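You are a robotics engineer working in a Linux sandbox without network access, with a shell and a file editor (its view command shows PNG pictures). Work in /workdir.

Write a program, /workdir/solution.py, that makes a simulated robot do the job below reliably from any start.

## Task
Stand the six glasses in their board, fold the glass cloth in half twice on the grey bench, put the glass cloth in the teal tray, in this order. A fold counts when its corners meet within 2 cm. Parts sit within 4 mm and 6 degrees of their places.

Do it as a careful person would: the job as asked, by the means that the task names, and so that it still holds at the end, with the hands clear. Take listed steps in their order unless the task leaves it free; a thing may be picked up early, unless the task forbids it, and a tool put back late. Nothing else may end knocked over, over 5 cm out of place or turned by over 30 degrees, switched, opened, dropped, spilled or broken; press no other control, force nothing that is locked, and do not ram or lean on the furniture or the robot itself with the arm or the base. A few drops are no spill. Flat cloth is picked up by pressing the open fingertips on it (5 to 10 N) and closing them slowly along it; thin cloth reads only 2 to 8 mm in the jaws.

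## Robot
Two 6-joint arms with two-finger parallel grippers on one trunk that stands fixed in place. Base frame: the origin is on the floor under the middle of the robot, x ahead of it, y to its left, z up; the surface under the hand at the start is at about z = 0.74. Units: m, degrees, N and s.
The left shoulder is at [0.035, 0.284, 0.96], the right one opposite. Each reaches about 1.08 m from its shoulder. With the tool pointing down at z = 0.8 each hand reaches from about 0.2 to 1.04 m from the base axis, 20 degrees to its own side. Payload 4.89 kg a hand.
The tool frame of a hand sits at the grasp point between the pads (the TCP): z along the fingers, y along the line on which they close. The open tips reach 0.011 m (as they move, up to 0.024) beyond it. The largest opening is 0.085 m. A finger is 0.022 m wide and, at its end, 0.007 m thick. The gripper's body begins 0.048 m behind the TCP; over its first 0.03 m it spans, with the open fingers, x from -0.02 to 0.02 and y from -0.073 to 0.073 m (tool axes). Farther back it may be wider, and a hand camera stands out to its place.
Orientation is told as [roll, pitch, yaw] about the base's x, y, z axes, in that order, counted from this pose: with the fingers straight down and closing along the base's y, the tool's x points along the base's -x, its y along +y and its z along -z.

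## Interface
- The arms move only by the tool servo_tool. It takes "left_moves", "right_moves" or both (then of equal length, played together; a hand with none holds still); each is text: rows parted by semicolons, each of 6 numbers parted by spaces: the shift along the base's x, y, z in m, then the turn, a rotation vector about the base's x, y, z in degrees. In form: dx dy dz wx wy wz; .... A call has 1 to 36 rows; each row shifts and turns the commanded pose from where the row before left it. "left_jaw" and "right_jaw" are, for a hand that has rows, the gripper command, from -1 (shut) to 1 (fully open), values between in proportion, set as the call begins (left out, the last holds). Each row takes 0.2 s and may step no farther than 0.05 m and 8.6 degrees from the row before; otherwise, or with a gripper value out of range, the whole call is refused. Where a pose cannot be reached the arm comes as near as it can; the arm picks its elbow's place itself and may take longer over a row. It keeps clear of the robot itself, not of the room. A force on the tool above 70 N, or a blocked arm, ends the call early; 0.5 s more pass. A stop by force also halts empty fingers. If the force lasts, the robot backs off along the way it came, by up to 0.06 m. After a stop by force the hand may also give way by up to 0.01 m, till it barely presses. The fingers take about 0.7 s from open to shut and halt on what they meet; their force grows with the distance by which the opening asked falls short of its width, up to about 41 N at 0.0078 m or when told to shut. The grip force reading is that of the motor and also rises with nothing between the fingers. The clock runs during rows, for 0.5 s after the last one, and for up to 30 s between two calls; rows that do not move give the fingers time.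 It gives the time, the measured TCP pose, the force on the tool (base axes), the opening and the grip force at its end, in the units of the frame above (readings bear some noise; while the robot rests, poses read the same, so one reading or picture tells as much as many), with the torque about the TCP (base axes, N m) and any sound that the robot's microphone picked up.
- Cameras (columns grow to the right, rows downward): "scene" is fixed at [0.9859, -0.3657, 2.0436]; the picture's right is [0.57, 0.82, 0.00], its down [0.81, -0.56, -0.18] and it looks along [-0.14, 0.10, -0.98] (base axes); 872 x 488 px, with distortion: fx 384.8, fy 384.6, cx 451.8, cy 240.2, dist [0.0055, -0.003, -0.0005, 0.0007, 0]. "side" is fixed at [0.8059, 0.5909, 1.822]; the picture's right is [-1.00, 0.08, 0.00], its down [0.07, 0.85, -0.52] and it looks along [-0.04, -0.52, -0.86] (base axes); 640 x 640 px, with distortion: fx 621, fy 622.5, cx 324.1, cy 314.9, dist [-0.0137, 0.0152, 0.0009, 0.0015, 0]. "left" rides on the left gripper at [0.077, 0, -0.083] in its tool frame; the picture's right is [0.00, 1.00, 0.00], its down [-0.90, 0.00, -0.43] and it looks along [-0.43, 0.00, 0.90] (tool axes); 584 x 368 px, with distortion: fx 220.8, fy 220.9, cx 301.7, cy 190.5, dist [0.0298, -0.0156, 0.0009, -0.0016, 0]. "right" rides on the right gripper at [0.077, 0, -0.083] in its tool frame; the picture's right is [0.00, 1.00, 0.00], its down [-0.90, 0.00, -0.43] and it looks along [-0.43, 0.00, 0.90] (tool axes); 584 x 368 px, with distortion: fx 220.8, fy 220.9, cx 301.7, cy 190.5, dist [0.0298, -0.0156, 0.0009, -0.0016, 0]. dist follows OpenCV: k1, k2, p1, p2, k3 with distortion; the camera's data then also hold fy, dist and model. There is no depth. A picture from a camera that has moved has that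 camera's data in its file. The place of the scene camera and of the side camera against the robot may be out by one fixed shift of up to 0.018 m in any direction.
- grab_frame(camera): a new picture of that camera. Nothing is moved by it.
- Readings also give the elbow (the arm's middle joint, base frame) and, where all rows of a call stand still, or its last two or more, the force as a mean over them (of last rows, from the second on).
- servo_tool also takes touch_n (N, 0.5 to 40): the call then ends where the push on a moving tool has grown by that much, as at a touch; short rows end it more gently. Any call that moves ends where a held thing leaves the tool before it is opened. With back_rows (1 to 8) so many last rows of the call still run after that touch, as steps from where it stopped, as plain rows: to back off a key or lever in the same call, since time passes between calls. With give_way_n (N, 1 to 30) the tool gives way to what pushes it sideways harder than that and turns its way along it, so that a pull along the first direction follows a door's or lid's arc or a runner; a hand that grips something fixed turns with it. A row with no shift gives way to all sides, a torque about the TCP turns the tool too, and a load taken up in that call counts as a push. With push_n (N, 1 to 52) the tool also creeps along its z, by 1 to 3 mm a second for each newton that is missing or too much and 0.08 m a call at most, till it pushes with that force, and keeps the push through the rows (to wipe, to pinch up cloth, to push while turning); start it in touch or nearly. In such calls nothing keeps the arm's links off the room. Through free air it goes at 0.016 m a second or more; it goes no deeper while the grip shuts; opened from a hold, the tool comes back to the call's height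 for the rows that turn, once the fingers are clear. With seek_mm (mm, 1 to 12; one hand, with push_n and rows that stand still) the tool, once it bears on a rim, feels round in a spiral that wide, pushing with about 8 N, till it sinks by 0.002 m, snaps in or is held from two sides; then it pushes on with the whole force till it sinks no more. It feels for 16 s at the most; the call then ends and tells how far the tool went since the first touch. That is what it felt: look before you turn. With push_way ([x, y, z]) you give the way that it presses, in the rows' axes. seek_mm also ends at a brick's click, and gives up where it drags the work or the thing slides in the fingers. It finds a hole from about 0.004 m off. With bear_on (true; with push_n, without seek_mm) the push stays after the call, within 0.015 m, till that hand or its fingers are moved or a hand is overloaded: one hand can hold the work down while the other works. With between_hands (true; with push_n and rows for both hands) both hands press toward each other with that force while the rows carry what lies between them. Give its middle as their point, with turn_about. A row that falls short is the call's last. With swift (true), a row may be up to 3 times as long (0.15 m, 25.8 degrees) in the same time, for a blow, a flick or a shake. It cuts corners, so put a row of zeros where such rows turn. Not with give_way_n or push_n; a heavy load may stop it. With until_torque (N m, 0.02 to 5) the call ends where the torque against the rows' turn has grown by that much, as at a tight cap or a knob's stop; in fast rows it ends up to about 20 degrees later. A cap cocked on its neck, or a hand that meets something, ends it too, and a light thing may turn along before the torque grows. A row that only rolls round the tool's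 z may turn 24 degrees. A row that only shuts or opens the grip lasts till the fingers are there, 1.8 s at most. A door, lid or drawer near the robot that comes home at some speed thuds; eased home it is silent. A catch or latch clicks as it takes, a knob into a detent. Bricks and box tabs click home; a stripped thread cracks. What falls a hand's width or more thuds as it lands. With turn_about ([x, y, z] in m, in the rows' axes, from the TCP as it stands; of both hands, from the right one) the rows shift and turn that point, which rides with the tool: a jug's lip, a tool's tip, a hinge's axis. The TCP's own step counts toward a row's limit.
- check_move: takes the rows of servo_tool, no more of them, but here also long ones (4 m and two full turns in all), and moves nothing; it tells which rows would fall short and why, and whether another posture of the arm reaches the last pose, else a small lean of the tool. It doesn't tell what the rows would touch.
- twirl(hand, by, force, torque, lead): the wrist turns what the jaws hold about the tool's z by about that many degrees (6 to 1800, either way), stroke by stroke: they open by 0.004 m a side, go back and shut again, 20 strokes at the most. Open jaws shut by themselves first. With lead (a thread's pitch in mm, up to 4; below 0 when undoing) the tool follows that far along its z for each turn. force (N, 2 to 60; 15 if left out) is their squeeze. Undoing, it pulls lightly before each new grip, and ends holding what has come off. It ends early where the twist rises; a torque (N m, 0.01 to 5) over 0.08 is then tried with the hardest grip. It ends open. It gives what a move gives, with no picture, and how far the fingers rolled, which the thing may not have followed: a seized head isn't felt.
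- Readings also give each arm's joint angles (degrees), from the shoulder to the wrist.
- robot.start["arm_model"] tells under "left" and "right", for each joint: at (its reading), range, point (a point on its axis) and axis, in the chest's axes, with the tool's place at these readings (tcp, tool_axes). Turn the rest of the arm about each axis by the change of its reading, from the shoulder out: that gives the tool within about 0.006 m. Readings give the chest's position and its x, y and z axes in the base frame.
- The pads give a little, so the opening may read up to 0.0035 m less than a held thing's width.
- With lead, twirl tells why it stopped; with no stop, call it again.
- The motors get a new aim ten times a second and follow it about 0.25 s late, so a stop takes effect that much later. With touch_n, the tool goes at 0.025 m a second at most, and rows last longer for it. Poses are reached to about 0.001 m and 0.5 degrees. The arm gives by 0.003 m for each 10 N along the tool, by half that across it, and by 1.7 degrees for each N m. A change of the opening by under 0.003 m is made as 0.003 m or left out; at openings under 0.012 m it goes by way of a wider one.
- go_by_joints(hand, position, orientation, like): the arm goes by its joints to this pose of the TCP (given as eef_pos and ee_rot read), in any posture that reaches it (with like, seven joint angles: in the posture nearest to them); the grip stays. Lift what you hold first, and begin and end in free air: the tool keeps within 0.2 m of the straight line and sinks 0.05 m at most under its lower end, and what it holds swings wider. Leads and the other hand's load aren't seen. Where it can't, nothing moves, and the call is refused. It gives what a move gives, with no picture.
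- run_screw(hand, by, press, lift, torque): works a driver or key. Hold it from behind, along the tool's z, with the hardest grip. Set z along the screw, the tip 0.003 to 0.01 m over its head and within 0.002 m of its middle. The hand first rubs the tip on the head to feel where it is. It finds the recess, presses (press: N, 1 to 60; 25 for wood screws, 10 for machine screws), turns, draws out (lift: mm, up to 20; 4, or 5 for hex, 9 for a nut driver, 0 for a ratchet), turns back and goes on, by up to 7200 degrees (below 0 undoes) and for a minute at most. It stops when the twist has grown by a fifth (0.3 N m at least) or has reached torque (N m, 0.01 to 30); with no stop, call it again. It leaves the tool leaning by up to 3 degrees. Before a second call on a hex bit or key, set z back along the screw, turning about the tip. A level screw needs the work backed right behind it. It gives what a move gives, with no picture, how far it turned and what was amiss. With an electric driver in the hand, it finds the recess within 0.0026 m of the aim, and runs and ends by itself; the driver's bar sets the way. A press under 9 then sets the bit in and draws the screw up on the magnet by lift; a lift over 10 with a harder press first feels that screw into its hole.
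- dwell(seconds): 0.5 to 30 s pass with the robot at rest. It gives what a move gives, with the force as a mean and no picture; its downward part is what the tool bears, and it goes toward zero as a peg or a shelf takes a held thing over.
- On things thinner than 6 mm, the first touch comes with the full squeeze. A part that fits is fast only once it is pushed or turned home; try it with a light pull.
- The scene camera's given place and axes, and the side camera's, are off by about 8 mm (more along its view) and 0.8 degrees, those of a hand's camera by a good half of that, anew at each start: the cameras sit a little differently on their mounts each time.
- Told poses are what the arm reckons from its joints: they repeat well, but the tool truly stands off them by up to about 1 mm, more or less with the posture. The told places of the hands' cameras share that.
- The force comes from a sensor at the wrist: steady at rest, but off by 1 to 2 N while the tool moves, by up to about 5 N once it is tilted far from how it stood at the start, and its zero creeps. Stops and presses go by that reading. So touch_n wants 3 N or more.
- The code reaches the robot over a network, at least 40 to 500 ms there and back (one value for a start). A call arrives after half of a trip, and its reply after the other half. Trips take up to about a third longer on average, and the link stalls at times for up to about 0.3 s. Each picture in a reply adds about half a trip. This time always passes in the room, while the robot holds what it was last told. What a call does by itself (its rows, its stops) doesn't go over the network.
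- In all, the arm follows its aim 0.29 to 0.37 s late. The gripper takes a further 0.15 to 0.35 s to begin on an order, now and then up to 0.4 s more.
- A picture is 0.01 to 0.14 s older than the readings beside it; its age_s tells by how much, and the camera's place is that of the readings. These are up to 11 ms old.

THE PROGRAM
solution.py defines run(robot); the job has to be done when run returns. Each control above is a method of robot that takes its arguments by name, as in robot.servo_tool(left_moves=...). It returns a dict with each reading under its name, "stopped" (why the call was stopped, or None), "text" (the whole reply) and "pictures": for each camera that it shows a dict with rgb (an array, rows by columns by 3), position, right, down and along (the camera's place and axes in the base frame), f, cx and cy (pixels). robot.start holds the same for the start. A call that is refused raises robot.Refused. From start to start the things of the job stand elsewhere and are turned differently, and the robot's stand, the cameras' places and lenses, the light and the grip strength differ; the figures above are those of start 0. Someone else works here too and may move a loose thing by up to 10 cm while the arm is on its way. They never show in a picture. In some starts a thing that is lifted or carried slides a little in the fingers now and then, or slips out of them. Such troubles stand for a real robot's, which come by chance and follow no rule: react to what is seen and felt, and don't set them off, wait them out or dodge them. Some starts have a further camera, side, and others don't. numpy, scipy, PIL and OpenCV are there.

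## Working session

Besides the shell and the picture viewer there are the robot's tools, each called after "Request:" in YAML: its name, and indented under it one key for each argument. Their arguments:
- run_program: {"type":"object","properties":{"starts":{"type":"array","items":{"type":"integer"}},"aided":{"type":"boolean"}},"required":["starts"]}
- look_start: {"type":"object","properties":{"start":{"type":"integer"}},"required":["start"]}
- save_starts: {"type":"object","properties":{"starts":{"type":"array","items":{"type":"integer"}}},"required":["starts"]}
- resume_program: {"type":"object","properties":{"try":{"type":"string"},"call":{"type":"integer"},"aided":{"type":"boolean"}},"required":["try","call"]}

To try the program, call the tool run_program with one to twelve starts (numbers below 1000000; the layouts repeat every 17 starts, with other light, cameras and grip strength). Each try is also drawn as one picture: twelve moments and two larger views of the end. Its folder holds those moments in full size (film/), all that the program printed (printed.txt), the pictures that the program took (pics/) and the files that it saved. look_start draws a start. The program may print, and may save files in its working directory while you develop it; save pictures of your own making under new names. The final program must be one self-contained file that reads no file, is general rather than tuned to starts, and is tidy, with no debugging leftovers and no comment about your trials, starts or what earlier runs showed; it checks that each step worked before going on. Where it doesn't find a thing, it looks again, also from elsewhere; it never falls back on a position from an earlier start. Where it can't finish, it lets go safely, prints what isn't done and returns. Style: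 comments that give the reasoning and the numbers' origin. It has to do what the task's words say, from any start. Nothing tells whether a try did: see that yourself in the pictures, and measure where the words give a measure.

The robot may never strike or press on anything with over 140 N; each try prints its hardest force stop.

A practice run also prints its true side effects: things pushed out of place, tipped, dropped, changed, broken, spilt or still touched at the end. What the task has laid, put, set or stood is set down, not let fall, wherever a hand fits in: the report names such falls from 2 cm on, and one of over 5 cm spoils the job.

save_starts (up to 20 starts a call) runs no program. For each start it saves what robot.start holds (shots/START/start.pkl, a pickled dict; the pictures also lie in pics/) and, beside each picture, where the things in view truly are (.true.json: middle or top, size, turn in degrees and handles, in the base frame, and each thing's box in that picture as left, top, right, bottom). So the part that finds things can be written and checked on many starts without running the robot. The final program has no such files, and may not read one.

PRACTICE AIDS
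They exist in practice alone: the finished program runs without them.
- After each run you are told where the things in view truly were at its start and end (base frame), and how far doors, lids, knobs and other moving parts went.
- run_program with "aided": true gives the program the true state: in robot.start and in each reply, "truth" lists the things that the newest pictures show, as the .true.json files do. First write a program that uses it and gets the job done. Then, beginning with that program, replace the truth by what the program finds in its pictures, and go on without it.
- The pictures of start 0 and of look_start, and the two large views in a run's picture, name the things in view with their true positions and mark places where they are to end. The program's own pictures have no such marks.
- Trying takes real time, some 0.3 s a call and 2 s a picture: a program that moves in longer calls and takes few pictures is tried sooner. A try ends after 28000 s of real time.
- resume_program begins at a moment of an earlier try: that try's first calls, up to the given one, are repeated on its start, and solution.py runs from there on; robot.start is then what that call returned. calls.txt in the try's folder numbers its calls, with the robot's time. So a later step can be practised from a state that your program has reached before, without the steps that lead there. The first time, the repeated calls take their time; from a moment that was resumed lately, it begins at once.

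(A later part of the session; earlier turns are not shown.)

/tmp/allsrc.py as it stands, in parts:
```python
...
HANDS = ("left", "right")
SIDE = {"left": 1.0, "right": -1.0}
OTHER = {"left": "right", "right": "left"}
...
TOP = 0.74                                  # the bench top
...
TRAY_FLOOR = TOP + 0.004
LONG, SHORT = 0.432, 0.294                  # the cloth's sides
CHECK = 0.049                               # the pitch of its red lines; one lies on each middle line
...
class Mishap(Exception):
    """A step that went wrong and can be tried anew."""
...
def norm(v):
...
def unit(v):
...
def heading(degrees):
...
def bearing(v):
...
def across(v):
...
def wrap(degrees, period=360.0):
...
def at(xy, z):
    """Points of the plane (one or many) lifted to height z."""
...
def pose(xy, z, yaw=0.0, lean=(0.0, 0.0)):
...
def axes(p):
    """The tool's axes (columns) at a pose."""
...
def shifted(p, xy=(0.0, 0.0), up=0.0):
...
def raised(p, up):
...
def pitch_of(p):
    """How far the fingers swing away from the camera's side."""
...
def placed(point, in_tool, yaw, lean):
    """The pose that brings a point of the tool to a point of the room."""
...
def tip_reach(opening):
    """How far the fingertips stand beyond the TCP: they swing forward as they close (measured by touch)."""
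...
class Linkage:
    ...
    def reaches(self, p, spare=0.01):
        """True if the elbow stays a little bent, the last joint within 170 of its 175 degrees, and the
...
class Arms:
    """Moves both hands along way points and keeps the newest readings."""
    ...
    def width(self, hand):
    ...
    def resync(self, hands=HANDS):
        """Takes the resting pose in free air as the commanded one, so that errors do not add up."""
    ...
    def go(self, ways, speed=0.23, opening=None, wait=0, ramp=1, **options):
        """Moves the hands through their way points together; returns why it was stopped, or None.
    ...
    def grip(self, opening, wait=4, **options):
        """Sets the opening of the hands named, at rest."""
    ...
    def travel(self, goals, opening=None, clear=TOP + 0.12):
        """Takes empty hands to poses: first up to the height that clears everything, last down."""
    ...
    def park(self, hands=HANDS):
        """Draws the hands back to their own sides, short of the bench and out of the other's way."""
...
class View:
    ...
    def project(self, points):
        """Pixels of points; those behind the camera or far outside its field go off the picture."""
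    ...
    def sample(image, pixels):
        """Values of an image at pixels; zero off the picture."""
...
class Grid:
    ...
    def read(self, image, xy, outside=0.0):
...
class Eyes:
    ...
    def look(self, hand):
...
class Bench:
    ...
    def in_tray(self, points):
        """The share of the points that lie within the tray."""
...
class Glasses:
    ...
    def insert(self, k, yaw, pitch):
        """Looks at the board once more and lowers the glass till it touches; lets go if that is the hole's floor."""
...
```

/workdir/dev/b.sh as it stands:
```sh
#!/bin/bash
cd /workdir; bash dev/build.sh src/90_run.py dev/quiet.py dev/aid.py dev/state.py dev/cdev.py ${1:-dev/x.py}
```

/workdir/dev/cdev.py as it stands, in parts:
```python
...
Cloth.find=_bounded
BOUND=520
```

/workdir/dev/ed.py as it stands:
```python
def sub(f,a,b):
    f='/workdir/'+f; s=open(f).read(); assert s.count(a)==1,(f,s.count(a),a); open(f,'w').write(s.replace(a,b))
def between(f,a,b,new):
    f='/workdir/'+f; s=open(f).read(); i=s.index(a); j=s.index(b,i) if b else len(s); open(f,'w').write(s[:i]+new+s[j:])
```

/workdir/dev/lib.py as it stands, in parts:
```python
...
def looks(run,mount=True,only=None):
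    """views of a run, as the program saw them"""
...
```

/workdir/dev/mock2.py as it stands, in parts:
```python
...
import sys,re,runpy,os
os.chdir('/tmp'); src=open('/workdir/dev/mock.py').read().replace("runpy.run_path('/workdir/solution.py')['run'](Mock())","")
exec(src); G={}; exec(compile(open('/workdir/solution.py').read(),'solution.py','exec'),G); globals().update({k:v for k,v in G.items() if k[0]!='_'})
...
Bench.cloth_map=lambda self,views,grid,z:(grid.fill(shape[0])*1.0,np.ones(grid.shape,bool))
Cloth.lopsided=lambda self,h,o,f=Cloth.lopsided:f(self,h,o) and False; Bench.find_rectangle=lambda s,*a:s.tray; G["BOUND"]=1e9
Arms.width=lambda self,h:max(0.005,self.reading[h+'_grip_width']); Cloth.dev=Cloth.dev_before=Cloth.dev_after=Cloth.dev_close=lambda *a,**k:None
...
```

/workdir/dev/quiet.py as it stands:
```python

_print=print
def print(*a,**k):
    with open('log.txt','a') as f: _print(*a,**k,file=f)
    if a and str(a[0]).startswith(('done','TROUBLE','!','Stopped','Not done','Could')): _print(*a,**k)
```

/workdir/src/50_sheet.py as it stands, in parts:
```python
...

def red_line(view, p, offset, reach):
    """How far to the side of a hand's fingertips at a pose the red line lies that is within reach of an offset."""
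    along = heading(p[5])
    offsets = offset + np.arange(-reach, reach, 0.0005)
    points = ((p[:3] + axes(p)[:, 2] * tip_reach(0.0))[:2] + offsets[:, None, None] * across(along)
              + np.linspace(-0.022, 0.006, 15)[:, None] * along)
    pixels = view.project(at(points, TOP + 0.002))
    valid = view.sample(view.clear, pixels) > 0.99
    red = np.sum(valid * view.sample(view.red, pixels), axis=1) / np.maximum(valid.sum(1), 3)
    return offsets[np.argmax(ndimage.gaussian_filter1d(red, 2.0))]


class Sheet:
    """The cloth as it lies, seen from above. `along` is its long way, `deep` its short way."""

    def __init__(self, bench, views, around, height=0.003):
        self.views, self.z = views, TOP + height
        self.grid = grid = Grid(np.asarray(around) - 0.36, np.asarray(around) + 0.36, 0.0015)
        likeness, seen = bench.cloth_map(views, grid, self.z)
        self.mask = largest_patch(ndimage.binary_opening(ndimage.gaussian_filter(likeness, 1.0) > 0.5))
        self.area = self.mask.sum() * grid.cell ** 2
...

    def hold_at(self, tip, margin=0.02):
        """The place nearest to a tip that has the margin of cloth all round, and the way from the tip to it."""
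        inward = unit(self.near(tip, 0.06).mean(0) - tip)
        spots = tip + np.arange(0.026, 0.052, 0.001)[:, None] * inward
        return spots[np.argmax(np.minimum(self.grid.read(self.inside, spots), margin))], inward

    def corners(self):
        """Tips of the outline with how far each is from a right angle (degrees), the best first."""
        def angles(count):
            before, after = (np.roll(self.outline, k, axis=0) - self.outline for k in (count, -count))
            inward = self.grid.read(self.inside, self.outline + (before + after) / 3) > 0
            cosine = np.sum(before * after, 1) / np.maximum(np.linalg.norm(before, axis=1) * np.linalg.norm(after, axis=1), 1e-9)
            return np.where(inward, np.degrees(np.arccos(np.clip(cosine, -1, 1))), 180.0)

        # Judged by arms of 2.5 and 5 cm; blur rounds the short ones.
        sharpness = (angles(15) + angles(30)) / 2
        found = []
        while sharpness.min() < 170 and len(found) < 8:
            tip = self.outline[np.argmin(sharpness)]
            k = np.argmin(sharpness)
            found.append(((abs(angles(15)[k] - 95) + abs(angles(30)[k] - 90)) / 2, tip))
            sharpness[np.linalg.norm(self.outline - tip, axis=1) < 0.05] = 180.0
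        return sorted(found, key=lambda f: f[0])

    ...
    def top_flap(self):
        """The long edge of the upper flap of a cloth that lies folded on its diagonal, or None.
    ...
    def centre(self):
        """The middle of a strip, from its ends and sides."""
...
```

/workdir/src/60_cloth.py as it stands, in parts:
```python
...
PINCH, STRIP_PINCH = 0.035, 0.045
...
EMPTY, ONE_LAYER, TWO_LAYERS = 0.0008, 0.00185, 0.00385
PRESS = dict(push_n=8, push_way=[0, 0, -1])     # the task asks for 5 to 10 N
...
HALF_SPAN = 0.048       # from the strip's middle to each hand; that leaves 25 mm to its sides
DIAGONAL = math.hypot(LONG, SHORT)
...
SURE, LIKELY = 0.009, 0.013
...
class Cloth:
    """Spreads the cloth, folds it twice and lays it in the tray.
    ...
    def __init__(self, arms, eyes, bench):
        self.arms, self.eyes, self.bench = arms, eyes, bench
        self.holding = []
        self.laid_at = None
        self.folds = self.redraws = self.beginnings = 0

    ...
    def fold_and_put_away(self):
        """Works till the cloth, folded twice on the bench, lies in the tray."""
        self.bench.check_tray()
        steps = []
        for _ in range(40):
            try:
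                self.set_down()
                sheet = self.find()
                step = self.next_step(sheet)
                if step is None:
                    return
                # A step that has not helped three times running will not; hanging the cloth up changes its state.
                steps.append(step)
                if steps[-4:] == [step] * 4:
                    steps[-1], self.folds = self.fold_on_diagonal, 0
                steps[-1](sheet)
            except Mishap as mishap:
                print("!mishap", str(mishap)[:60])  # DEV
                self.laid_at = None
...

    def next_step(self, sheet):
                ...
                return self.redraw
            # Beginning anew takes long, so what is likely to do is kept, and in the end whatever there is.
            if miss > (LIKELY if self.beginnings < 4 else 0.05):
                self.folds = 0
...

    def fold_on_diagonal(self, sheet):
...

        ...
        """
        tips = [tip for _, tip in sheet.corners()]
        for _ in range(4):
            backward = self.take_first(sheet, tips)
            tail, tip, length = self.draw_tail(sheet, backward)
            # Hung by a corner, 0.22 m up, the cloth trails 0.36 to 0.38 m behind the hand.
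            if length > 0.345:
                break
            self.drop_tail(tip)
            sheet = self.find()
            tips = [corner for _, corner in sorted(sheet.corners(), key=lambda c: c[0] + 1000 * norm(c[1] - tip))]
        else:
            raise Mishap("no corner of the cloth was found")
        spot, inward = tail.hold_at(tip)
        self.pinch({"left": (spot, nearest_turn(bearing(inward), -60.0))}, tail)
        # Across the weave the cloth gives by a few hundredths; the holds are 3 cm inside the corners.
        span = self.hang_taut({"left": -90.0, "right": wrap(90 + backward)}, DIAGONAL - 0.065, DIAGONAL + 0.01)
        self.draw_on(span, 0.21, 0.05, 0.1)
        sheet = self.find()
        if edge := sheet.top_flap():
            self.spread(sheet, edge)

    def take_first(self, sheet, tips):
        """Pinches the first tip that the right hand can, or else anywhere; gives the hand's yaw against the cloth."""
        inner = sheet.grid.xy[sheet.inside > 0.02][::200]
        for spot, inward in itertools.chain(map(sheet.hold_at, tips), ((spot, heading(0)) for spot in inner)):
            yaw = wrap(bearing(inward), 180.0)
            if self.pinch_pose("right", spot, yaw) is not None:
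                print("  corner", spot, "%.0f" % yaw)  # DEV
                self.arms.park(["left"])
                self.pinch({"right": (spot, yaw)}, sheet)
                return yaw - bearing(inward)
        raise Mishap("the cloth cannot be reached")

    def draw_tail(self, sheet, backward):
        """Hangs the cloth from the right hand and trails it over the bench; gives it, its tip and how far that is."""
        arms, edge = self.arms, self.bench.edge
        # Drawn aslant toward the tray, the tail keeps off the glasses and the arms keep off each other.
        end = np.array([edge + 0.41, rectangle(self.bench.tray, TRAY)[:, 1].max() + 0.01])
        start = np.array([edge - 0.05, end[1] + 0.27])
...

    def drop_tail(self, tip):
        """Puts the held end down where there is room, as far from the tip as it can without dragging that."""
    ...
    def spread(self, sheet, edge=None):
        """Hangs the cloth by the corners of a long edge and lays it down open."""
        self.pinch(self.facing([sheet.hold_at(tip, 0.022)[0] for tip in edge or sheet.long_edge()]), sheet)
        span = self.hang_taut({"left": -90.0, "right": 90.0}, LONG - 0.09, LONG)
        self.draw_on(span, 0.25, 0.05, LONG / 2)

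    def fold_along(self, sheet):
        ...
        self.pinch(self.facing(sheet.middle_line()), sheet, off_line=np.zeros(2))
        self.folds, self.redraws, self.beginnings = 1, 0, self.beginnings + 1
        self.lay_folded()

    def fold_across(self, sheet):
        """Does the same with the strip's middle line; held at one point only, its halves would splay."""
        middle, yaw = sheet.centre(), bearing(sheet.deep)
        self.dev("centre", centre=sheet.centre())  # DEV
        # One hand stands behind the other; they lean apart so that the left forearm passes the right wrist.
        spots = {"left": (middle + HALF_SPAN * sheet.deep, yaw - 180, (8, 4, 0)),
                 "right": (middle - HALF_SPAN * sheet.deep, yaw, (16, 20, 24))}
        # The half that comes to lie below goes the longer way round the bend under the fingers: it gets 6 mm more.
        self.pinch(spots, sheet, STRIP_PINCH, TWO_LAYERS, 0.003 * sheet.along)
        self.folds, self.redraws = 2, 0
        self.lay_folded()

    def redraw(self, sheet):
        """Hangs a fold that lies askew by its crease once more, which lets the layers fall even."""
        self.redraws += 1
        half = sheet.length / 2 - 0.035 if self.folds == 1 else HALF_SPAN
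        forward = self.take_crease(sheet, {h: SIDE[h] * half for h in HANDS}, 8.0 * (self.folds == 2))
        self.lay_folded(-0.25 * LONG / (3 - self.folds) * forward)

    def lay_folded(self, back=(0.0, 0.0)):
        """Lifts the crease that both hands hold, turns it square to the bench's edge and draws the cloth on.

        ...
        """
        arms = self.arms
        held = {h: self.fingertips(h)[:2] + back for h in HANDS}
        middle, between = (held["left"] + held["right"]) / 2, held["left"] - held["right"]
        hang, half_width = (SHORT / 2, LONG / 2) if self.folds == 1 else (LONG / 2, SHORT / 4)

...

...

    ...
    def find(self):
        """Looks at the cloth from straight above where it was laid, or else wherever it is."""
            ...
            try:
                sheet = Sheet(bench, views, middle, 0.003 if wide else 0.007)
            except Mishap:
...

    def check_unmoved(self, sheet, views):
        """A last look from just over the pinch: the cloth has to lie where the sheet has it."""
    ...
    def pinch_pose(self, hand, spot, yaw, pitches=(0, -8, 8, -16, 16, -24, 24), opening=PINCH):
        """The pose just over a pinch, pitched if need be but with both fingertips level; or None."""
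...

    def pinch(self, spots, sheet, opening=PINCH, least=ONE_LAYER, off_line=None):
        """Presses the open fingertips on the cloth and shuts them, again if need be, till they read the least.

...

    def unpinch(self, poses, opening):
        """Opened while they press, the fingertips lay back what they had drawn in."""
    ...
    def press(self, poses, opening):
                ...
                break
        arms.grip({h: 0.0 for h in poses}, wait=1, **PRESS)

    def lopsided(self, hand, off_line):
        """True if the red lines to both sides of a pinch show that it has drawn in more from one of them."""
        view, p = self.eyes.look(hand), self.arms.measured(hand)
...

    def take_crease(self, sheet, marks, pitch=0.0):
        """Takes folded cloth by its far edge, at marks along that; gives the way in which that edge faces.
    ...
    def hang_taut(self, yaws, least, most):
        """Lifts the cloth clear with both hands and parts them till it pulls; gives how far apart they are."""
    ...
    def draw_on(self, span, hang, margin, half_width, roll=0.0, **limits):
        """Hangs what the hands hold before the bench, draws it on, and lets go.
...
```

View /workdir/pics/a.png

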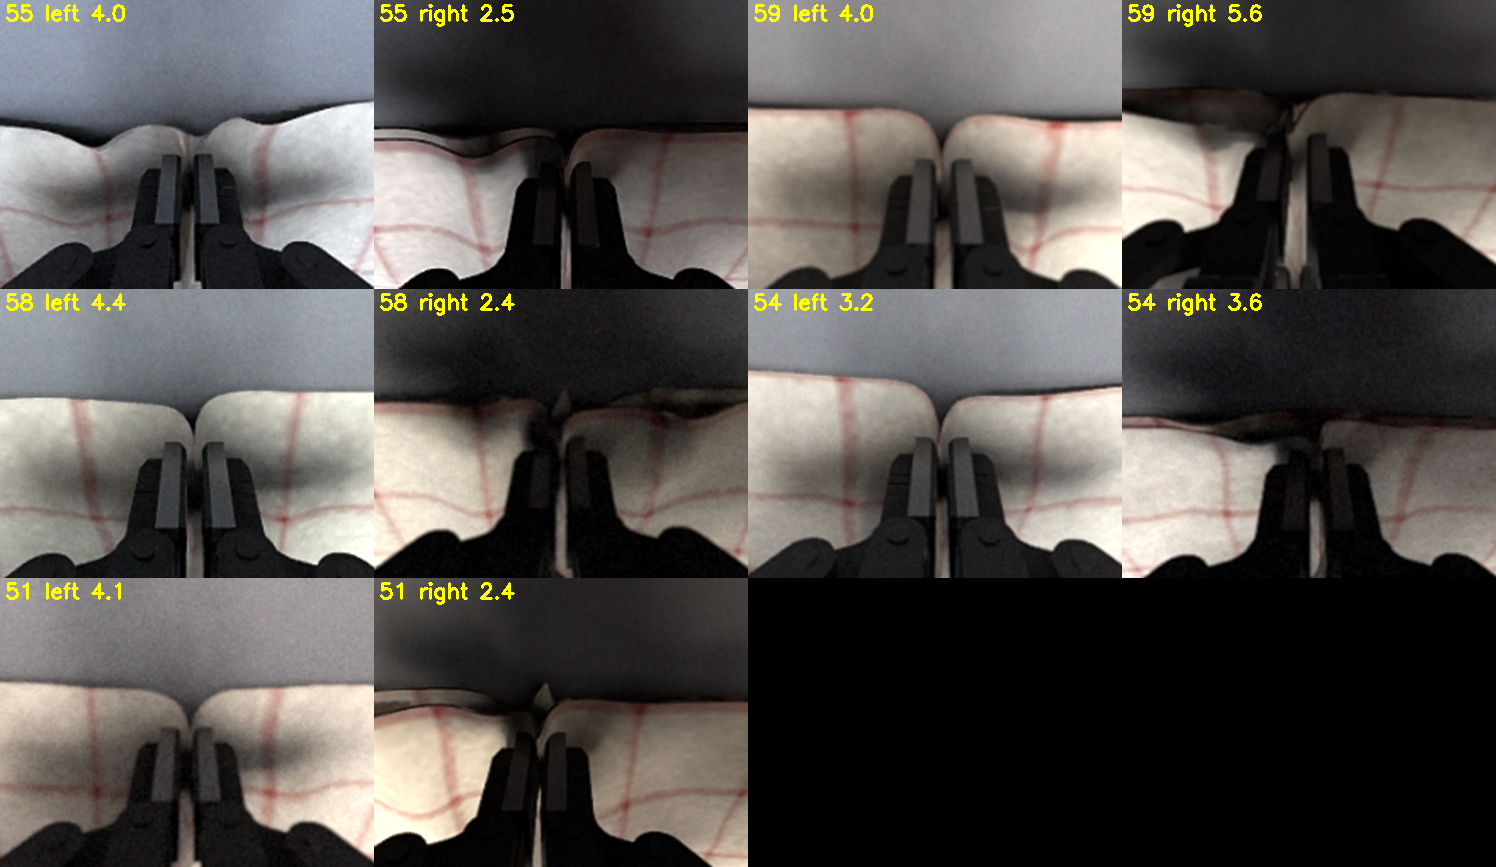

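```bash
cd /workdir; cat > dev/x_chk.py <<'EOF'
def run(robot):
    A=Arms(robot); seen=set()
    def P(xy,yaw,pitch,up=0): return raised(placed(at(xy,TOP+0.004),(0,0,tip_reach(0.045)),yaw,pitch*heading(yaw)),up)
    for far in HANDS:
      near=OTHER[far]; yaw={far:-180*SIDE[far],near:0}
      for x in (0.57,0.65,0.72):
        for y in (-0.1,-0.03,0.05,0.12,0.2):
            m=np.array([x,y]); xy={far:m+(0.048,0),near:m-(0.048,0)}
            A.park(); A.go({h:pose(A.aim[h][:2],A.aim[h][2],yaw[h]*0.9) for h in HANDS}); A.resync()
            st={h:P(xy[h]+(0.04*(1 if h==far else -1),0.1*SIDE[h]),yaw[h],15,0.1) for h in HANDS}
            s=A.go(st,wait=1); A.resync(); out=''
            for pf,pn in ((0,0),(8,0),(0,8),(16,0),(8,8),(0,16),(24,0),(16,8),(8,16),(0,24),(32,0),(16,16),(0,32)):
                p={far:pf,near:pn}; res=''
                for uf,un in ((0,0),(0.04,0),(0,0.04)):
                    u={far:uf,near:un}
                    rows={h+'_moves':A.rows([A.aim[h],P(xy[h],yaw[h],p[h],u[h])]) for h in HANDS}
                    t=robot.check_move(**rows)['text']; bad='short' in t and 'none' not in t.lower() and 'no row' not in t.lower()
                    if t[:40] not in seen and len(seen)<4: seen.add(t[:40]); print('!',t[:300])
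                    res+='x' if ('other arm' in t) else 'o' if bad else '.'
                out+=' %d/%d%s'%(pf,pn,res)
            print('!',far[0],x,y,s or '',out)
EOF
bash dev/b.sh dev/x_chk.py
```

```text
(no output)
```

Request:
run_program:
  starts: [0]
  aided: true

```text
start 0: the program ran to its end; ended at 535 s after 1260 calls; force stops 0; side effects: none; picture: runs/052_start0/film.png
truly, at the start (base frame, m): tasting board middle [0.894, 0.167, 0.75], turned -154.0 degrees; tasting glass middle [0.617, -0.039, 0.77], turned -131.0 degrees; tasting glass middle [0.7, 0.235, 0.77], turned 172.0 degrees; tasting glass middle [0.541, 0.29, 0.77], turned -137.0 degrees; tasting glass middle [0.581, 0.105, 0.77], turned -35.0 degrees; tasting glass middle [0.691, 0.316, 0.77], turned -8.0 degrees; tasting glass middle [0.746, -0.007, 0.77], turned -59.0 degrees; glass cloth middle [0.657, -0.157, 0.761], its own corners [[0.655, -0.058, 0.755], [0.741, -0.105, 0.742], [0.697, -0.145, 0.794], [0.507, -0.246, 0.744]], 26% lying open; grey bench top [0.83, -0.15, 0.74], turned -90.0 degrees; linen tray top [0.722, -0.43, 0.744], turned -93.0 degrees; teal tray middle [0.722, -0.43, 0.752], turned -93.0 degrees
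truly, at the end (base frame, m): tasting board middle [0.894, 0.167, 0.75], turned -154.0 degrees; tasting glass middle [0.617, -0.039, 0.77], turned -131.0 degrees; tasting glass middle [0.7, 0.235, 0.77], turned 172.0 degrees; tasting glass middle [0.541, 0.29, 0.77], turned -137.0 degrees; tasting glass middle [0.581, 0.105, 0.77], turned -35.0 degrees; tasting glass middle [0.691, 0.316, 0.77], turned -8.0 degrees; tasting glass middle [0.746, -0.007, 0.77], turned -59.0 degrees; glass cloth middle [0.657, -0.157, 0.761], its own corners [[0.655, -0.058, 0.755], [0.741, -0.105, 0.742], [0.697, -0.145, 0.794], [0.507, -0.246, 0.744]], 26% lying open; grey bench top [0.83, -0.15, 0.74], turned -90.0 degrees; linen tray top [0.722, -0.43, 0.744], turned -93.0 degrees
0xxx 0/8xxx 16/0xxx 8/8xxx 0/16xxx 24/0... 16/8... 8/16..x 0/24..x 32/0... 16/16... 0/32...
! l 0.72 -0.1 an arm fell short  0/0xxx 8/0x.x 0/8.xx 16/0ooo 8/8... 0/16... 24/0ooo 16/8ooo 8/16... 0/24... 32/0ooo 16/16ooo 0/32...
! l 0.72 -0.03   0/0xxx 8/0xxx 0/8xxx 16/0x.x 8/8x.. 0/16x.. 24/0ooo 16/8... 8/16... 0/24... 32/0ooo 16/16... 0/32...
! l 0.72 0.05   0/0xxx 8/0xxx 0/8xxx 16/0..x 8/8.xx 0/16.xx 24/0... 16/8... 8/16... 0/24... 32/0ooo 16/16... 0/32...
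! l 0.72 0.12   0/0xxx 8/0xxx 0/8xxx 16/0xxx 8/8xxx 0/16x.x 24/0... 16/8... 8/16... 0/24..x 32/0... 16/16... 0/32...
! l 0.72 0.2 an arm fell short  0/0x.x 8/0.xx 0/8.xx 16/0xxx 8/8xxx 0/16xxx 24/0... 16/8... 8/16... 0/24..x 32/0... 16/16... 0/32...
! r 0.57 -0.1   0/0xxx 8/0xxx 0/8xxx 16/0..x 8/8.xx 0/16.xx 24/0... 16/8... 8/16... 0/24... 32/0... 16/16... 0/32...
! r 0.57 -0.03   0/0xxx 8/0xxx 0/8xxx 16/0xxx 8/8x.. 0/16x.. 24/0... 16/8... 8/16... 0/24... 32/0... 16/16... 0/32...
! r 0.57 0.05   0/0xxx 8/0... 0/8.x. 16/0... 8/8... 0/16... 24/0... 16/8... 8/16... 0/24... 32/0... 16/16... 0/32...
! r 0.57 0.12   0/0x.x 8/0xxx 0/8x.x 16/0... 8/8... 0/16... 24/0... 16/8... 8/16... 0/24... 32/0... 16/16... 0/32...
! r 0.57 0.2   0/0... 8/0x.. 0/8... 16/0... 8/8... 0/16... 24/0... 16/8... 8/16... 0/24... 32/0ooo 16/16... 0/32...
! r 0.65 -0.1   0/0xxx 8/0xxx 0/8xxx 16/0x.x 8/8x.x 0/16xxx 24/0... 16/8... 8/16... 0/24..x 32/0... 16/16... 0/32...
! r 0.65 -0.03   0/0xxx 8/0xxx 0/8xxx 16/0.x. 8/8.x. 0/16xx. 24/0... 16/8... 8/16... 0/24... 32/0... 16/16... 0/32...
! r 0.65 0.05   0/0xxx 8/0x.x 0/8..x 16/0x.x 8/8..x 0/16..x 24/0... 16/8... 8/16... 0/24... 32/0... 16/16... 0/32...
! r 0.65 0.12   0/0xxx 8/0.x. 0/8.x. 16/0... 8/8... 0/16... 24/0.o. 16/8... 8/16... 0/24... 32/0ooo 16/16... 0/32...
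! r 0.65 0.2   0/0x.x 8/0xxx 0/8x.x 16/0ooo 8/8... 0/16... 24/0ooo 16/8ooo 8/16... 0/24... 32/0ooo 16/16ooo 0/32...
! r 0.72 -0.1   0/0xxx 8/0xxx 0/8xxx 16/0x.x 8/8x.x 0/16x.x 24/0... 16/8... 8/16... 0/24..x 32/0... 16/16... 0/32...
! r 0.72 -0.03   0/0xxx 8/0xxx 0/8xxx 16/0.x. 8/8.xx 0/16.xx 24/0... 16/8... 8/16... 0/24... 32/0ooo 16/16... 0/32...
! r 0.72 0.05   0/0xxx 8/0xxx 0/8x.x 16/0x.x 8/8x.x 0/16x.x 24/0ooo 16/8... 8/16... 0/24... 32/0ooo 16/16... 0/32...
! r 0.72 0.12 an arm fell short  0/0xxx 8/0... 0/8.xx 16/0ooo 8/8... 0/16... 24/0ooo 16/8ooo 8/16... 0/24... 32/0ooo 16/16ooo 0/32...
! r 0.72 0.2 an arm fell short  0/0ooo 8/0ooo 0/8ooo 16/0ooo 8/8ooo 0/16ooo 24/0ooo 16/8ooo 8/16ooo 0/24ooo 32/0ooo 16/16ooo 0/32ooo
```

```bash
cd /workdir; head -16 runs/052_start0/printed.txt | cut -c1-260
```

```text
! left hand would fall short: row 1 (row 1: the arm would meet the other arm; short by 0.018 m and 2.0 degrees; another posture of the arm reaches the last pose)
right hand would fall short: row 1 (row 1: the arm would meet the other arm; short by 0.012 m and 1.0 degrees; another posture of the arm re
! right hand would fall short: row 1 (row 1: the arm would meet the other arm; short by 0.011 m and 1.0 degrees; another posture of the arm reaches the last pose)
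! every row is in reach
! l 0.57 -0.1   0/0xxx 8/0xxx 0/8x.x 16/0... 8/8... 0/16... 24/0... 16/8... 8/16... 0/24... 32/0... 16/16... 0/32...
! l 0.57 -0.03   0/0xxx 8/0x.x 0/8... 16/0x.x 8/8..x 0/16..x 24/0... 16/8... 8/16... 0/24... 32/0... 16/16... 0/32...
! l 0.57 0.05   0/0xxx 8/0xxx 0/8xxx 16/0.x. 8/8.x. 0/16x.. 24/0... 16/8... 8/16... 0/24... 32/0... 16/16... 0/32...
! l 0.57 0.12   0/0xxx 8/0xxx 0/8xxx 16/0x.x 8/8x.x 0/16xxx 24/0... 16/8... 8/16... 0/24..x 32/0... 16/16... 0/32...
! l 0.57 0.2 an arm fell short  0/0xxx 8/0xxx 0/8xxx 16/0xxx 8/8xxx 0/16xxx 24/0... 16/8... 8/16..x 0/24..x 32/0... 16/16... 0/32...
! l 0.65 -0.1   0/0xxx 8/0.x. 0/8.x. 16/0... 8/8... 0/16... 24/0... 16/8... 8/16... 0/24... 32/0ooo 16/16... 0/32...
! l 0.65 -0.03   0/0xxx 8/0x.x 0/8x.x 16/0x.x 8/8x.x 0/16x.x 24/0... 16/8... 8/16... 0/24... 32/0... 16/16... 0/32...
! l 0.65 0.05   0/0xxx 8/0xxx 0/8xxx 16/0.x. 8/8.x. 0/16.xx 24/0... 16/8... 8/16... 0/24... 32/0... 16/16... 0/32...
! l 0.65 0.12   0/0xxx 8/0xxx 0/8xxx 16/0xxx 8/8xxx 0/16x.x 24/0... 16/8... 8/16... 0/24..x 32/0... 16/16... 0/32...
! l 0.65 0.2 an arm fell short  0/0xxx 8/0xxx 0/8xxx 16/0xxx 8/8xxx 0/16xxx 24/0... 16/8... 8/16..x 0/24..x 32/0... 16/16... 0/32...
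! l 0.72 -0.1 an arm fell short  0/0xxx 8/0x.x 0/8.xx 16/0ooo 8/8... 0/16... 24/0ooo 16/8ooo 8/16... 0/24... 32/0ooo 16/16ooo 0/32...
! l 0.72 -0.03   0/0xxx 8/0xxx 0/8xxx 16/0x.x 8/8x.. 0/16x.. 24/0ooo 16/8... 8/16... 0/24... 32/0ooo 16/16... 0/32...
```

```bash
cd /workdir; ls runs | sed 's/_.*//' | uniq | tail -12 | tr '\n' ' '; grep -l "^   f " runs/*/log.txt runs/*/printed.txt 2>/dev/null; for f in $(grep -l "^   f " runs/*/log.txt runs/*/printed.txt 2>/dev/null); do grep -B1 "^   f " $f | grep -v '^--' | paste - - | sed -E 's/ +/ /g' | cut -c1-140; done
```

```text
041 042 043 044 045 046 047 048 049 050 051 052 runs/047_start12/log.txt
 pinch w45 right 2.0 mm 5.8 N true [-349 -358 71 59] moved [11 14 1 -3]	 f 5.5 off 0.15
 pinch w35 right 2.0 mm 8.5 N true [-289 -296 124 108] moved [ 9 11 -2 -8]	 f 8 off 0.09
 pinch w58 right 3.2 mm 8.9 N true [-217 -221 159 145] moved [ 19 22 -26 -26]	 f 8 off 0.03
 pinch w45 right 3.2 mm 9.4 N true [-152 -151 238 224] moved [18 23 0 0]	 f 10 off -0.03
 pinch w35 right 4.7 mm 9.6 N true [-106 -93 296 282] moved [ 3 16 0 0]	 f 10 off -0.09
 pinch w45 right 2.5 mm 8.1 N true [-38 -39 355 341] moved [14 7 0 0]	 f 8 off -0.15
```

```bash
cd /workdir; for d in runs/050_* runs/051_*; do awk -v d=${d##*start} '/line err/{p=1;printf "\n%s ",d} p&&/pinch w|lines|found|mishap/{printf "%s",$0} p&&/found/{p=0}' $d/log.txt; done | sed -E 's/ real=[0-9]+//; s/ +/ /g; s/\[ /[/g; s/@\[[^]]*\]//g; s/ open .*//; s/ mm [0-9.]+ N//g; s/true \[[^]]*\] //g; s/moved \[[^]]*\]//g; s/left/L/g; s/right/R/g; s/\[[0-9]+ t=[0-9]+\] //; s/pinch //g; s/lines/l/g;s/aim/a/g' | cut -c1-230
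```

```text
51 L a 5.5 R a -4.5 w35 L 2.4  R 2.4  L l -32.5 33.5 R l -37.0 33.5found gaps [2 7 7] [-2 7 7]
54 L a 1.0 R a -4.5 w35 L 4.8  R 2.3  L l -34.5 34.5 R l -35.5 35.5found gaps [0 7 2] [-1 10 8]
55 L a 4.0 R a -7.5 w35 L 2.5  R 1.9  L l -32.0 33.5 R l -36.5 35.0found gaps [2 1 4] [-2 7 0]
58 L a 3.5 R a -9.5 w35 L 2.0  R 2.0  L l -31.5 34.0 R l -37.0 33.0found gaps [1 -6 6] [2 -1 1]
59 L a 4.0 R a -4.0 w35 L 2.4  R 2.4  L l -34.0 33.5 R l -33.5 36.0found gaps [-1 -6 1] [1 -2 4]
60 L a 7.5 R a -10.5 w35 L 2.3  R 3.5  L l -32.5 34.0 R l -36.0 34.5found gaps [0 -5 7] [-1 -4 0]
62 L a 0.5 R a -2.5 w35 L 2.4  R 2.7  L l -34.0 32.5 R l -35.5 35.0found gaps [-3 -3 8] [0 -1 2]
63 L a 3.0 R a -4.0 w35 L 2.9  R 2.3  L l -33.5 32.5 -1.0 R l -35.0 35.5 0.5found gaps [-2 1 1] [0 -1 5]
64 L a 4.5 R a -7.0 w35 L 2.4  R 2.4  L l -32.0 30.5 -1.5 R l -35.5 35.5 0.0found gaps [-9 7 6] [2 3 2]
66 L a 2.5 R a 0.5 w35 L 2.0  R 2.4  L l -33.0 33.0 0.0 R l -34.5 36.5 2.0found gaps [0 -1 1] [1 0 1]
67 L a 2.5 R a -6.5 w35 L 1.9  R 2.4  L l -34.0 30.5 -3.5 R l -35.0 37.0 2.0found gaps [4 6 0] [-2 8 0]
67 L a 0.5 R a -4.5 w35 L 2.4  R 2.4  L l -33.5 32.5 -1.0 R l -35.5 36.5 1.0found gaps [-5 -8 1] [3 -5 2]
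68 L a 0.0 R a -4.0 w35 L 2.4  R 1.9  L l -34.0 32.0 -2.0 R l -35.0 35.5 0.5found gaps [0 -4 6] [3 -6 6]
69 L a -1.5 R a -5.5 w35 L 1.9  R 2.4  L l -32.0 33.5 1.5 R l -34.0 35.5 1.5found gaps [1 3 0] [-3 8 0]
70 L a 1.0 R a -4.0 w35 L 2.0  R 2.4  L l -33.5 33.0 -0.5 R l -33.0 34.0 1.0found gaps [7 -2 10] [0 -1 1]
71 L a 6.5 R a -5.5 w35 L 2.5  R 2.5  L l -32.0 34.0 2.0 R l -35.0 35.0 0.0found gaps [-5 2 0] [3 -4 2]
72 L a -3.0 R a -3.0 w35 L 2.0  R 2.0  L l -32.0 48.5 16.5 R l -34.0 35.5 1.5 L a -1.5 w35 L 2.3  L l -31.5 45.0 13.5 L a 0.0 w35 L 2.0 found gaps [10 -4 6] [0 -3 9]
74 L a 4.5 R a -8.0 w35 L 2.5  R 3.2  L l -31.0 33.5 2.5 R l -37.0 32.5 -4.5found gaps [1 -8 0] [1 -10 6]
```

```bash
cd /workdir; cat > dev/ps2.py <<'EOF'
import re,glob,sys,json,numpy as np
R={k:[] for k in range(4)}
for d in sorted(sum([glob.glob('/workdir/runs/%s_*'%r) for r in sys.argv[1:]],[])):
    L=open(d+'/log.txt').read().split('\n'); C=None; spot=None
    J=[json.loads(l) for l in open(d+'/looks.jsonl')]
    for i,l in enumerate(L):
        m=re.match(r'\[(\d+) t=.*?\] (found|tail)',l)
        if m:
            n=int(m.group(1)); T=[t for j in J if j['n']<=n+1 for t in j['truth'] if t['name']=='glass cloth']; C=np.array(T[-1]['own_corners'])
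        m=re.match(r'  (corner|tail) \[\s*(\S+)\s+(\S+)\s*\]',l)
        if m:
            spot=np.array([float(m.group(2)),float(m.group(3))]); ws=[]; k=i+1
            while k<len(L) and not re.match(r'\[\d+ t=|!|  span',L[k]):
                w=re.search(r'pinch w\d+ \w+ (\S+) mm',L[k]); k+=1
                if w: ws.append(w.group(1))
            if not ws: continue
            while k<len(L) and re.match(r'  span',L[k]): k+=1
            slip=k<len(L) and L[k].startswith('!') and ('left the' in L[k] or 'slipped' in L[k])
            dist=np.linalg.norm(C[:,:2]-spot,axis=1); c=int(np.argmin(dist))
            if dist[c]<(0.04 if m.group(1)=='corner' else 0.012) and C[c,2]<0.752: R[c].append('>'.join(ws)+'!'*slip)
for k in R: print(k,' '.join(R[k]))
EOF
python3 dev/ps2.py 050 051
```

```text
0 3.2 2.6 2.0 1.6! 2.0 5.5 2.8 4.8 3.6 2.3 2.7
1 2.0 1.3! 8.0 5.2 2.4 2.4 2.5! 1.9 7.6
2 2.0 2.0 2.0 2.5 6.7 2.4 0.0>1.7! 2.4 3.1 2.8 2.4 2.4 1.9 2.9 2.4 3.6 2.4 2.3
3 1.5! 2.4 1.2>2.8 1.9! 0.0>1.6! 0.0>2.7 1.2>2.0 5.6 1.1>1.7 0.0>0.0>0.0>2.5 2.7 2.1 2.0 1.3>1.3>1.9 5.6 2.5 1.6>2.0 0.0>5.7 0.0>1.5>2.7 1.5>2.3!
```

```bash
cd /workdir; sed -i "s/j\['n'\]<=n+1/j['n']<=n+(3 if m.group(2)=='tail' else 0)/; s/R\[c\].append('>'.join(ws)+'!'\*slip)/R[c].append(m.group(1)[0]+'>'.join(ws)+'!'*slip)/" dev/ps2.py; python3 dev/ps2.py 050 051
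```

```text
0 t2.7 t2.4 t2.4 t3.2 c3.2 c2.6 c2.0 c1.6! c2.0 c5.5 c2.8 t3.6 c4.8 t2.5 t2.5 t1.9 t1.9 t1.9 t2.9 t1.9 t2.5 c3.6 t2.0 c2.3 c2.7
1 c2.0 t0.0>0.3>0.8>1.9 t1.9 c1.3! c8.0 c5.2 t1.7! t0.0>0.9>2.7 t1.3>0.0>3.1 t0.0>0.0>2.4 t1.9! t1.9! c2.4 c2.4 c2.5! t1.3>2.0 t9.1 c1.9 t2.3! c7.6
2 c2.0 c2.0 c2.0 t2.3 c2.5 t1.9 c6.7 t2.7 c2.4 t2.0 c0.0>1.7! c2.4 c3.1 t2.8 c2.8 c2.4 c2.4 c1.9 c2.9 c2.4 t1.9! c3.6 c2.4 c2.3 t3.0 t2.0
3 c1.5! c2.4 c1.2>2.8 c1.9! c0.0>1.6! c0.0>2.7 c1.2>2.0 c5.6 c1.1>1.7 c0.0>0.0>0.0>2.5 c2.7 c2.1 c2.0 c1.3>1.3>1.9 c5.6 t1.6>0.8>2.4 c2.5 c1.6>2.0 c0.0>5.7 c0.0>1.5>2.7 c1.5>2.3!
```

```bash
cd /workdir; cat > /tmp/e.py <<'EOF'
import sys; sys.path.insert(0,'/workdir/dev')
from ed import *
f='src/60_cloth.py'
between(f,'    def pinch(self, spots','    def unpinch','''    def pinch(self, spots, sheet, opening=PINCH, wanted=ONE_LAYER, off_line=None):
        """Presses the open fingertips on the cloth and shuts them, again if need be, till they read what is wanted.

        spots maps a hand to a place and a yaw. With off_line, the pinch is set so far from the nearest red line.
        Only one hand lets go at a time: the other keeps the ridge standing, and a lower layer slides up into it.
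        """
        arms = self.arms
        poses = {h: self.pinch_pose(h, *spot, opening=opening) for h, spot in spots.items()}
        if any(p is None for p in poses.values()):
            raise Mishap("there is no room to pinch the cloth")
        arms.travel({h: raised(p, 0.04) for h, p in poses.items()}, {h: opening for h in poses})
        views = {h: self.eyes.look(h) for h in poses}
        self.check_unmoved(sheet, list(views.values()))
        if off_line is not None:
            poses = {h: shifted(p, red_line(views[h], p) + off_line) for h, p in poses.items()}
        self.holding = list(poses)
        self.press(poses, opening)
        openings = dict.fromkeys(poses, opening)
        for wider, hand in itertools.product((0.006, 0.012, 0.012) if off_line is None else (-0.003, 0.003, -0.009, -0.003), poses):
            if arms.width(hand) <= wanted:
                self.unpinch({hand: poses[hand]}, openings[hand])
                openings[hand] = max(PINCH, opening + wider)
                if off_line is None:
                    poses[hand] = shifted(poses[hand], 0.005 * unit(sheet.near(poses[hand][:2], 0.06).mean(0) - poses[hand][:2]))
                self.press({hand: poses[hand]}, openings[hand])
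        if min(map(arms.width, poses)) <= ONE_LAYER:
            self.unpinch(poses, opening)
            self.holding = []
            raise Mishap("the pinch missed")

''')
sub(f,'''        arms = self.arms
        arms.go({h: raised(p, 0.008)''','''        arms = self.arms
        self.dev_before(poses)  # DEV
        arms.go({h: raised(p, 0.008)''')
between(f,'''        arms.grip({h: 0.0 for h in poses}, wait=1, **PRESS)''','    def take_crease','''        arms.grip({h: 0.0 for h in poses}, wait=1, **PRESS)
        self.dev_after(poses, opening, self.folds == 1)  # DEV

''')
between(f,'    def fold_across','    def redraw','''    def fold_across(self, sheet):
        """Does the same with the strip's middle line; held at one point only, its halves would splay."""
        middle, yaw = sheet.centre(), bearing(sheet.deep)
        self.dev("centre", centre=sheet.centre())  # DEV
        near, far = middle - HALF_SPAN * sheet.deep, middle + HALF_SPAN * sheet.deep
        # One hand stands behind the other. By check_move the wrists clear each other if they lean apart by
        # 24 degrees, and by 32 at y = 0.2; a further go leans more. The far hand leans as far as it reaches.
        apart = 26 + 40 * max(0.0, middle[1]) + 4 * self.goes
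        self.goes += 1
        behind = self.pinch_pose("left", far, yaw - 180, np.linspace(apart / 2, 0.0, 5), STRIP_PINCH)
        pitch = 0.0 if behind is None else pitch_of(behind)
        print("  pitches %.0f %.0f" % (pitch, apart - pitch))  # DEV
        spots = {"right": (near, yaw, [apart - pitch]), "left": (far, yaw - 180, [pitch])}
        # The half that comes to lie below goes the longer way round the bend under the fingers: it gets 6 mm more.
        self.pinch(spots, sheet, STRIP_PINCH, TWO_LAYERS, 0.003 * sheet.along)
        self.folds, self.redraws = 2, 0
        self.lay_folded()

''')
sub(f,'self.folds = self.redraws = self.beginnings = 0','self.folds = self.redraws = self.beginnings = self.goes = 0')
sub(f,'self.folds, self.redraws, self.beginnings = 1, 0, self.beginnings + 1','self.folds, self.redraws, self.goes, self.beginnings = 1, 0, 0, self.beginnings + 1')
sub(f,'''            # Beginning anew takes long, so what is likely to do is kept, and in the end whatever there is.
            if miss > (LIKELY if self.beginnings < 4 else 0.05):''','''            # Beginning anew has its own risks, so what is likely to do is kept, the more readily each time.
            if miss > LIKELY + 0.002 * (self.beginnings - 1):''')
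sub(f,'for _ in range(40):','for _ in range(60):')
between(f,'        tips = [tip for _, tip in sheet.corners()]','    def draw_tail','''        tips = [tip for _, tip in sheet.corners()]
        # Hung by a corner, 0.22 m up, the cloth trails 0.32 to 0.39 m behind the hand.
        for least in (0.33, 0.305, 0.305, 0.305):
            backward = self.take_first(sheet, tips)
            tail, tip, length = self.draw_tail(sheet, backward)
            if length > least:
                break
            self.drop_tail(tip)
            sheet = self.find()
            tips = [corner for _, corner in sorted(sheet.corners(), key=lambda c: c[0] + 1000 * norm(c[1] - tip))]
        else:
            raise Mishap("no corner of the cloth was found")
        spot, hems = tail.hold_at(tip)
        self.pinch({"left": (spot, min(hems, key=lambda hem: abs(hem + 60)))}, tail)
        # Each hold is 4 to 5 cm inside its corner; across the weave the cloth gives by a few hundredths.
        span = self.hang_taut({"left": -90.0, "right": wrap(90 + backward)}, DIAGONAL - 0.11, DIAGONAL + 0.01)
        self.draw_on(span, 0.21, 0.05, 0.1)
        sheet = self.find()
        if edge := sheet.top_flap():
            self.spread(sheet, edge)

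    def take_first(self, sheet, tips):
        """Pinches the first tip that the right hand can, or else anywhere; gives the hand's yaw against the hem.

        The ridge runs along a hem: one on the bias is springy, and slips from the fingers.
        """
        inner = sheet.grid.xy[sheet.inside > 0.02][::200]
        for spot, hems in itertools.chain(map(sheet.hold_at, tips), ((spot, [0.0]) for spot in inner)):
            for hem in sorted(hems, key=lambda hem: abs(wrap(hem, 180.0))):
                yaw = wrap(hem, 180.0)
                if self.pinch_pose("right", spot, yaw) is not None:
                    print("  corner", spot, "%.0f" % yaw)  # DEV
                    self.arms.park(["left"])
                    self.pinch({"right": (spot, yaw)}, sheet)
                    return yaw - hem
        raise Mishap("the cloth cannot be reached")

''')
sub(f,'sheet.hold_at(tip, 0.022)[0]','sheet.hold_at(tip)[0]')
sub(f,'LONG - 0.09, LONG)','LONG - 0.1, LONG)')
sub(f,'''Sheet(bench, views, middle, 0.003 if wide else 0.007)''','''Sheet(bench, views, middle, (0.003 if wide else 0.007) + (TRAY_FLOOR - TOP) * bench.in_tray(middle))''')
f='src/50_sheet.py'
between(f,'def red_line','class Sheet','''def red_line(view, p):
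    """The shift that brings a hand's fingertips at a pose sideways onto the nearest red line."""
    along = heading(p[5])
    shifts = np.arange(-CHECK / 2, CHECK / 2, 0.0005)[:, None] * across(along)
    points = (p[:3] + axes(p)[:, 2] * tip_reach(0.0))[:2] + shifts[:, None] + np.linspace(-0.022, 0.006, 15)[:, None] * along
    pixels = view.project(at(points, TOP + 0.002))
    valid = view.sample(view.clear, pixels) > 0.99
    red = np.sum(valid * view.sample(view.red, pixels), axis=1) / np.maximum(valid.sum(1), 3)
    print("  aim %.1f" % (1000 * shifts[np.argmax(ndimage.gaussian_filter1d(red, 2.0))] @ across(along)), end="")  # DEV
    return shifts[np.argmax(ndimage.gaussian_filter1d(red, 2.0))]


''')
between(f,'    def hold_at','    def corners','''    def hold_at(self, tip):
        """The place nearest to a corner that has room for both fingertips (25 mm), and the bearings of its hems."""
        inward = unit(self.near(tip, 0.06).mean(0) - tip)
        spots = tip + np.arange(0.026, 0.052, 0.001)[:, None] * inward
        spot = spots[np.argmax(np.minimum(self.grid.read(self.inside, spots), 0.025))]
        return spot, [bearing(inward) - 45, bearing(inward) + 45]

''')
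sub('dev/mock2.py','Cloth.lopsided=lambda self,h,o,f=Cloth.lopsided:f(self,h,o) and False; ','')
sub('dev/cdev.py','BOUND=520','BOUND=750')
EOF
python3 /tmp/e.py; bash dev/b.sh; python3 dev/mock2.py 15 2>&1 | cut -c1-150 | grep -v span | tail -32
```

```text
  flat? crooked 0.000 depth 0.296..0.296 width [0.434 0.434 0.434 0.434 0.434 0.434 0.434 0.434 0.434]
STEP fold_along
  flat? crooked 0.000 depth 0.296..0.296 width [0.434 0.434 0.434 0.434 0.434 0.434 0.434 0.434 0.434]
  flat? crooked 0.000 depth 0.296..0.296 width [0.434 0.434 0.434 0.434 0.434 0.434 0.434 0.434 0.434]
  aim -7.0  aim -24.5  lane y 0.140 inside 0.060 room 0.053 slant 0
  corner [ 0.6468 -0.1911] -1
  tail [0.6228 0.2153] 97 length 0.512
the hands do not hold the corners that they should
  lane y 0.140 inside 0.060 room 0.052 slant 0
the hands do not hold the corners that they should
  lane y 0.140 inside 0.060 room 0.052 slant 0
  pin [np.float64(0.0), np.float64(0.0)]
  retaken [(5.0, np.float64(0.0)), (5.0, np.float64(0.0))]
  lane y 0.130 inside 0.060 room 0.050 slant 0
  oversize [-7. -7. -7. -7. -7. -7. -7. -7. -7.] [1. 1. 1. 1. 1. 1. 1. 1. 1. 1. 1. 1. 1. 1. 1.]
STEP fold_across
  pitches 6 20
  aim -19.0  aim 12.0  lane y 0.150 inside 0.050 room 0.055 slant 0
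  oversize [2. 2. 2. 2. 2. 2. 2. 2. 2.] [13. 13. 13. 13. 13. 13. 13. 13. 13. 13. 13. 13. 13. 13. 13.]
STEP redraw
  pin [np.float64(0.0), np.float64(0.0)]
  retaken [(5.0, np.float64(0.0)), (5.0, np.float64(0.0))]
  lane y 0.150 inside 0.050 room 0.054 slant 0
  oversize [2. 2. 2. 2. 2. 2. 2. 2. 2.] [1. 1. 1. 1. 1. 1. 1. 1. 1. 1. 1. 1. 1. 1. 1.]
STEP lay_in_tray
  tray [ 0.0091 -0.0086 -0.3273] 0.5491803278688525
  pin [np.float64(0.0)]
  retaken [(5.0, np.float64(0.0))]
  oversize [2. 2. 2. 2. 2. 2. 2. 2. 2.] [2. 2. 2. 2. 2. 2. 2. 2. 2. 2. 2. 2. 2. 2. 2.]
STEP None
ok 290.59999999999997
```

```bash
cd /workdir; cp -r src old/src_v5
```

```text
(no output)
```

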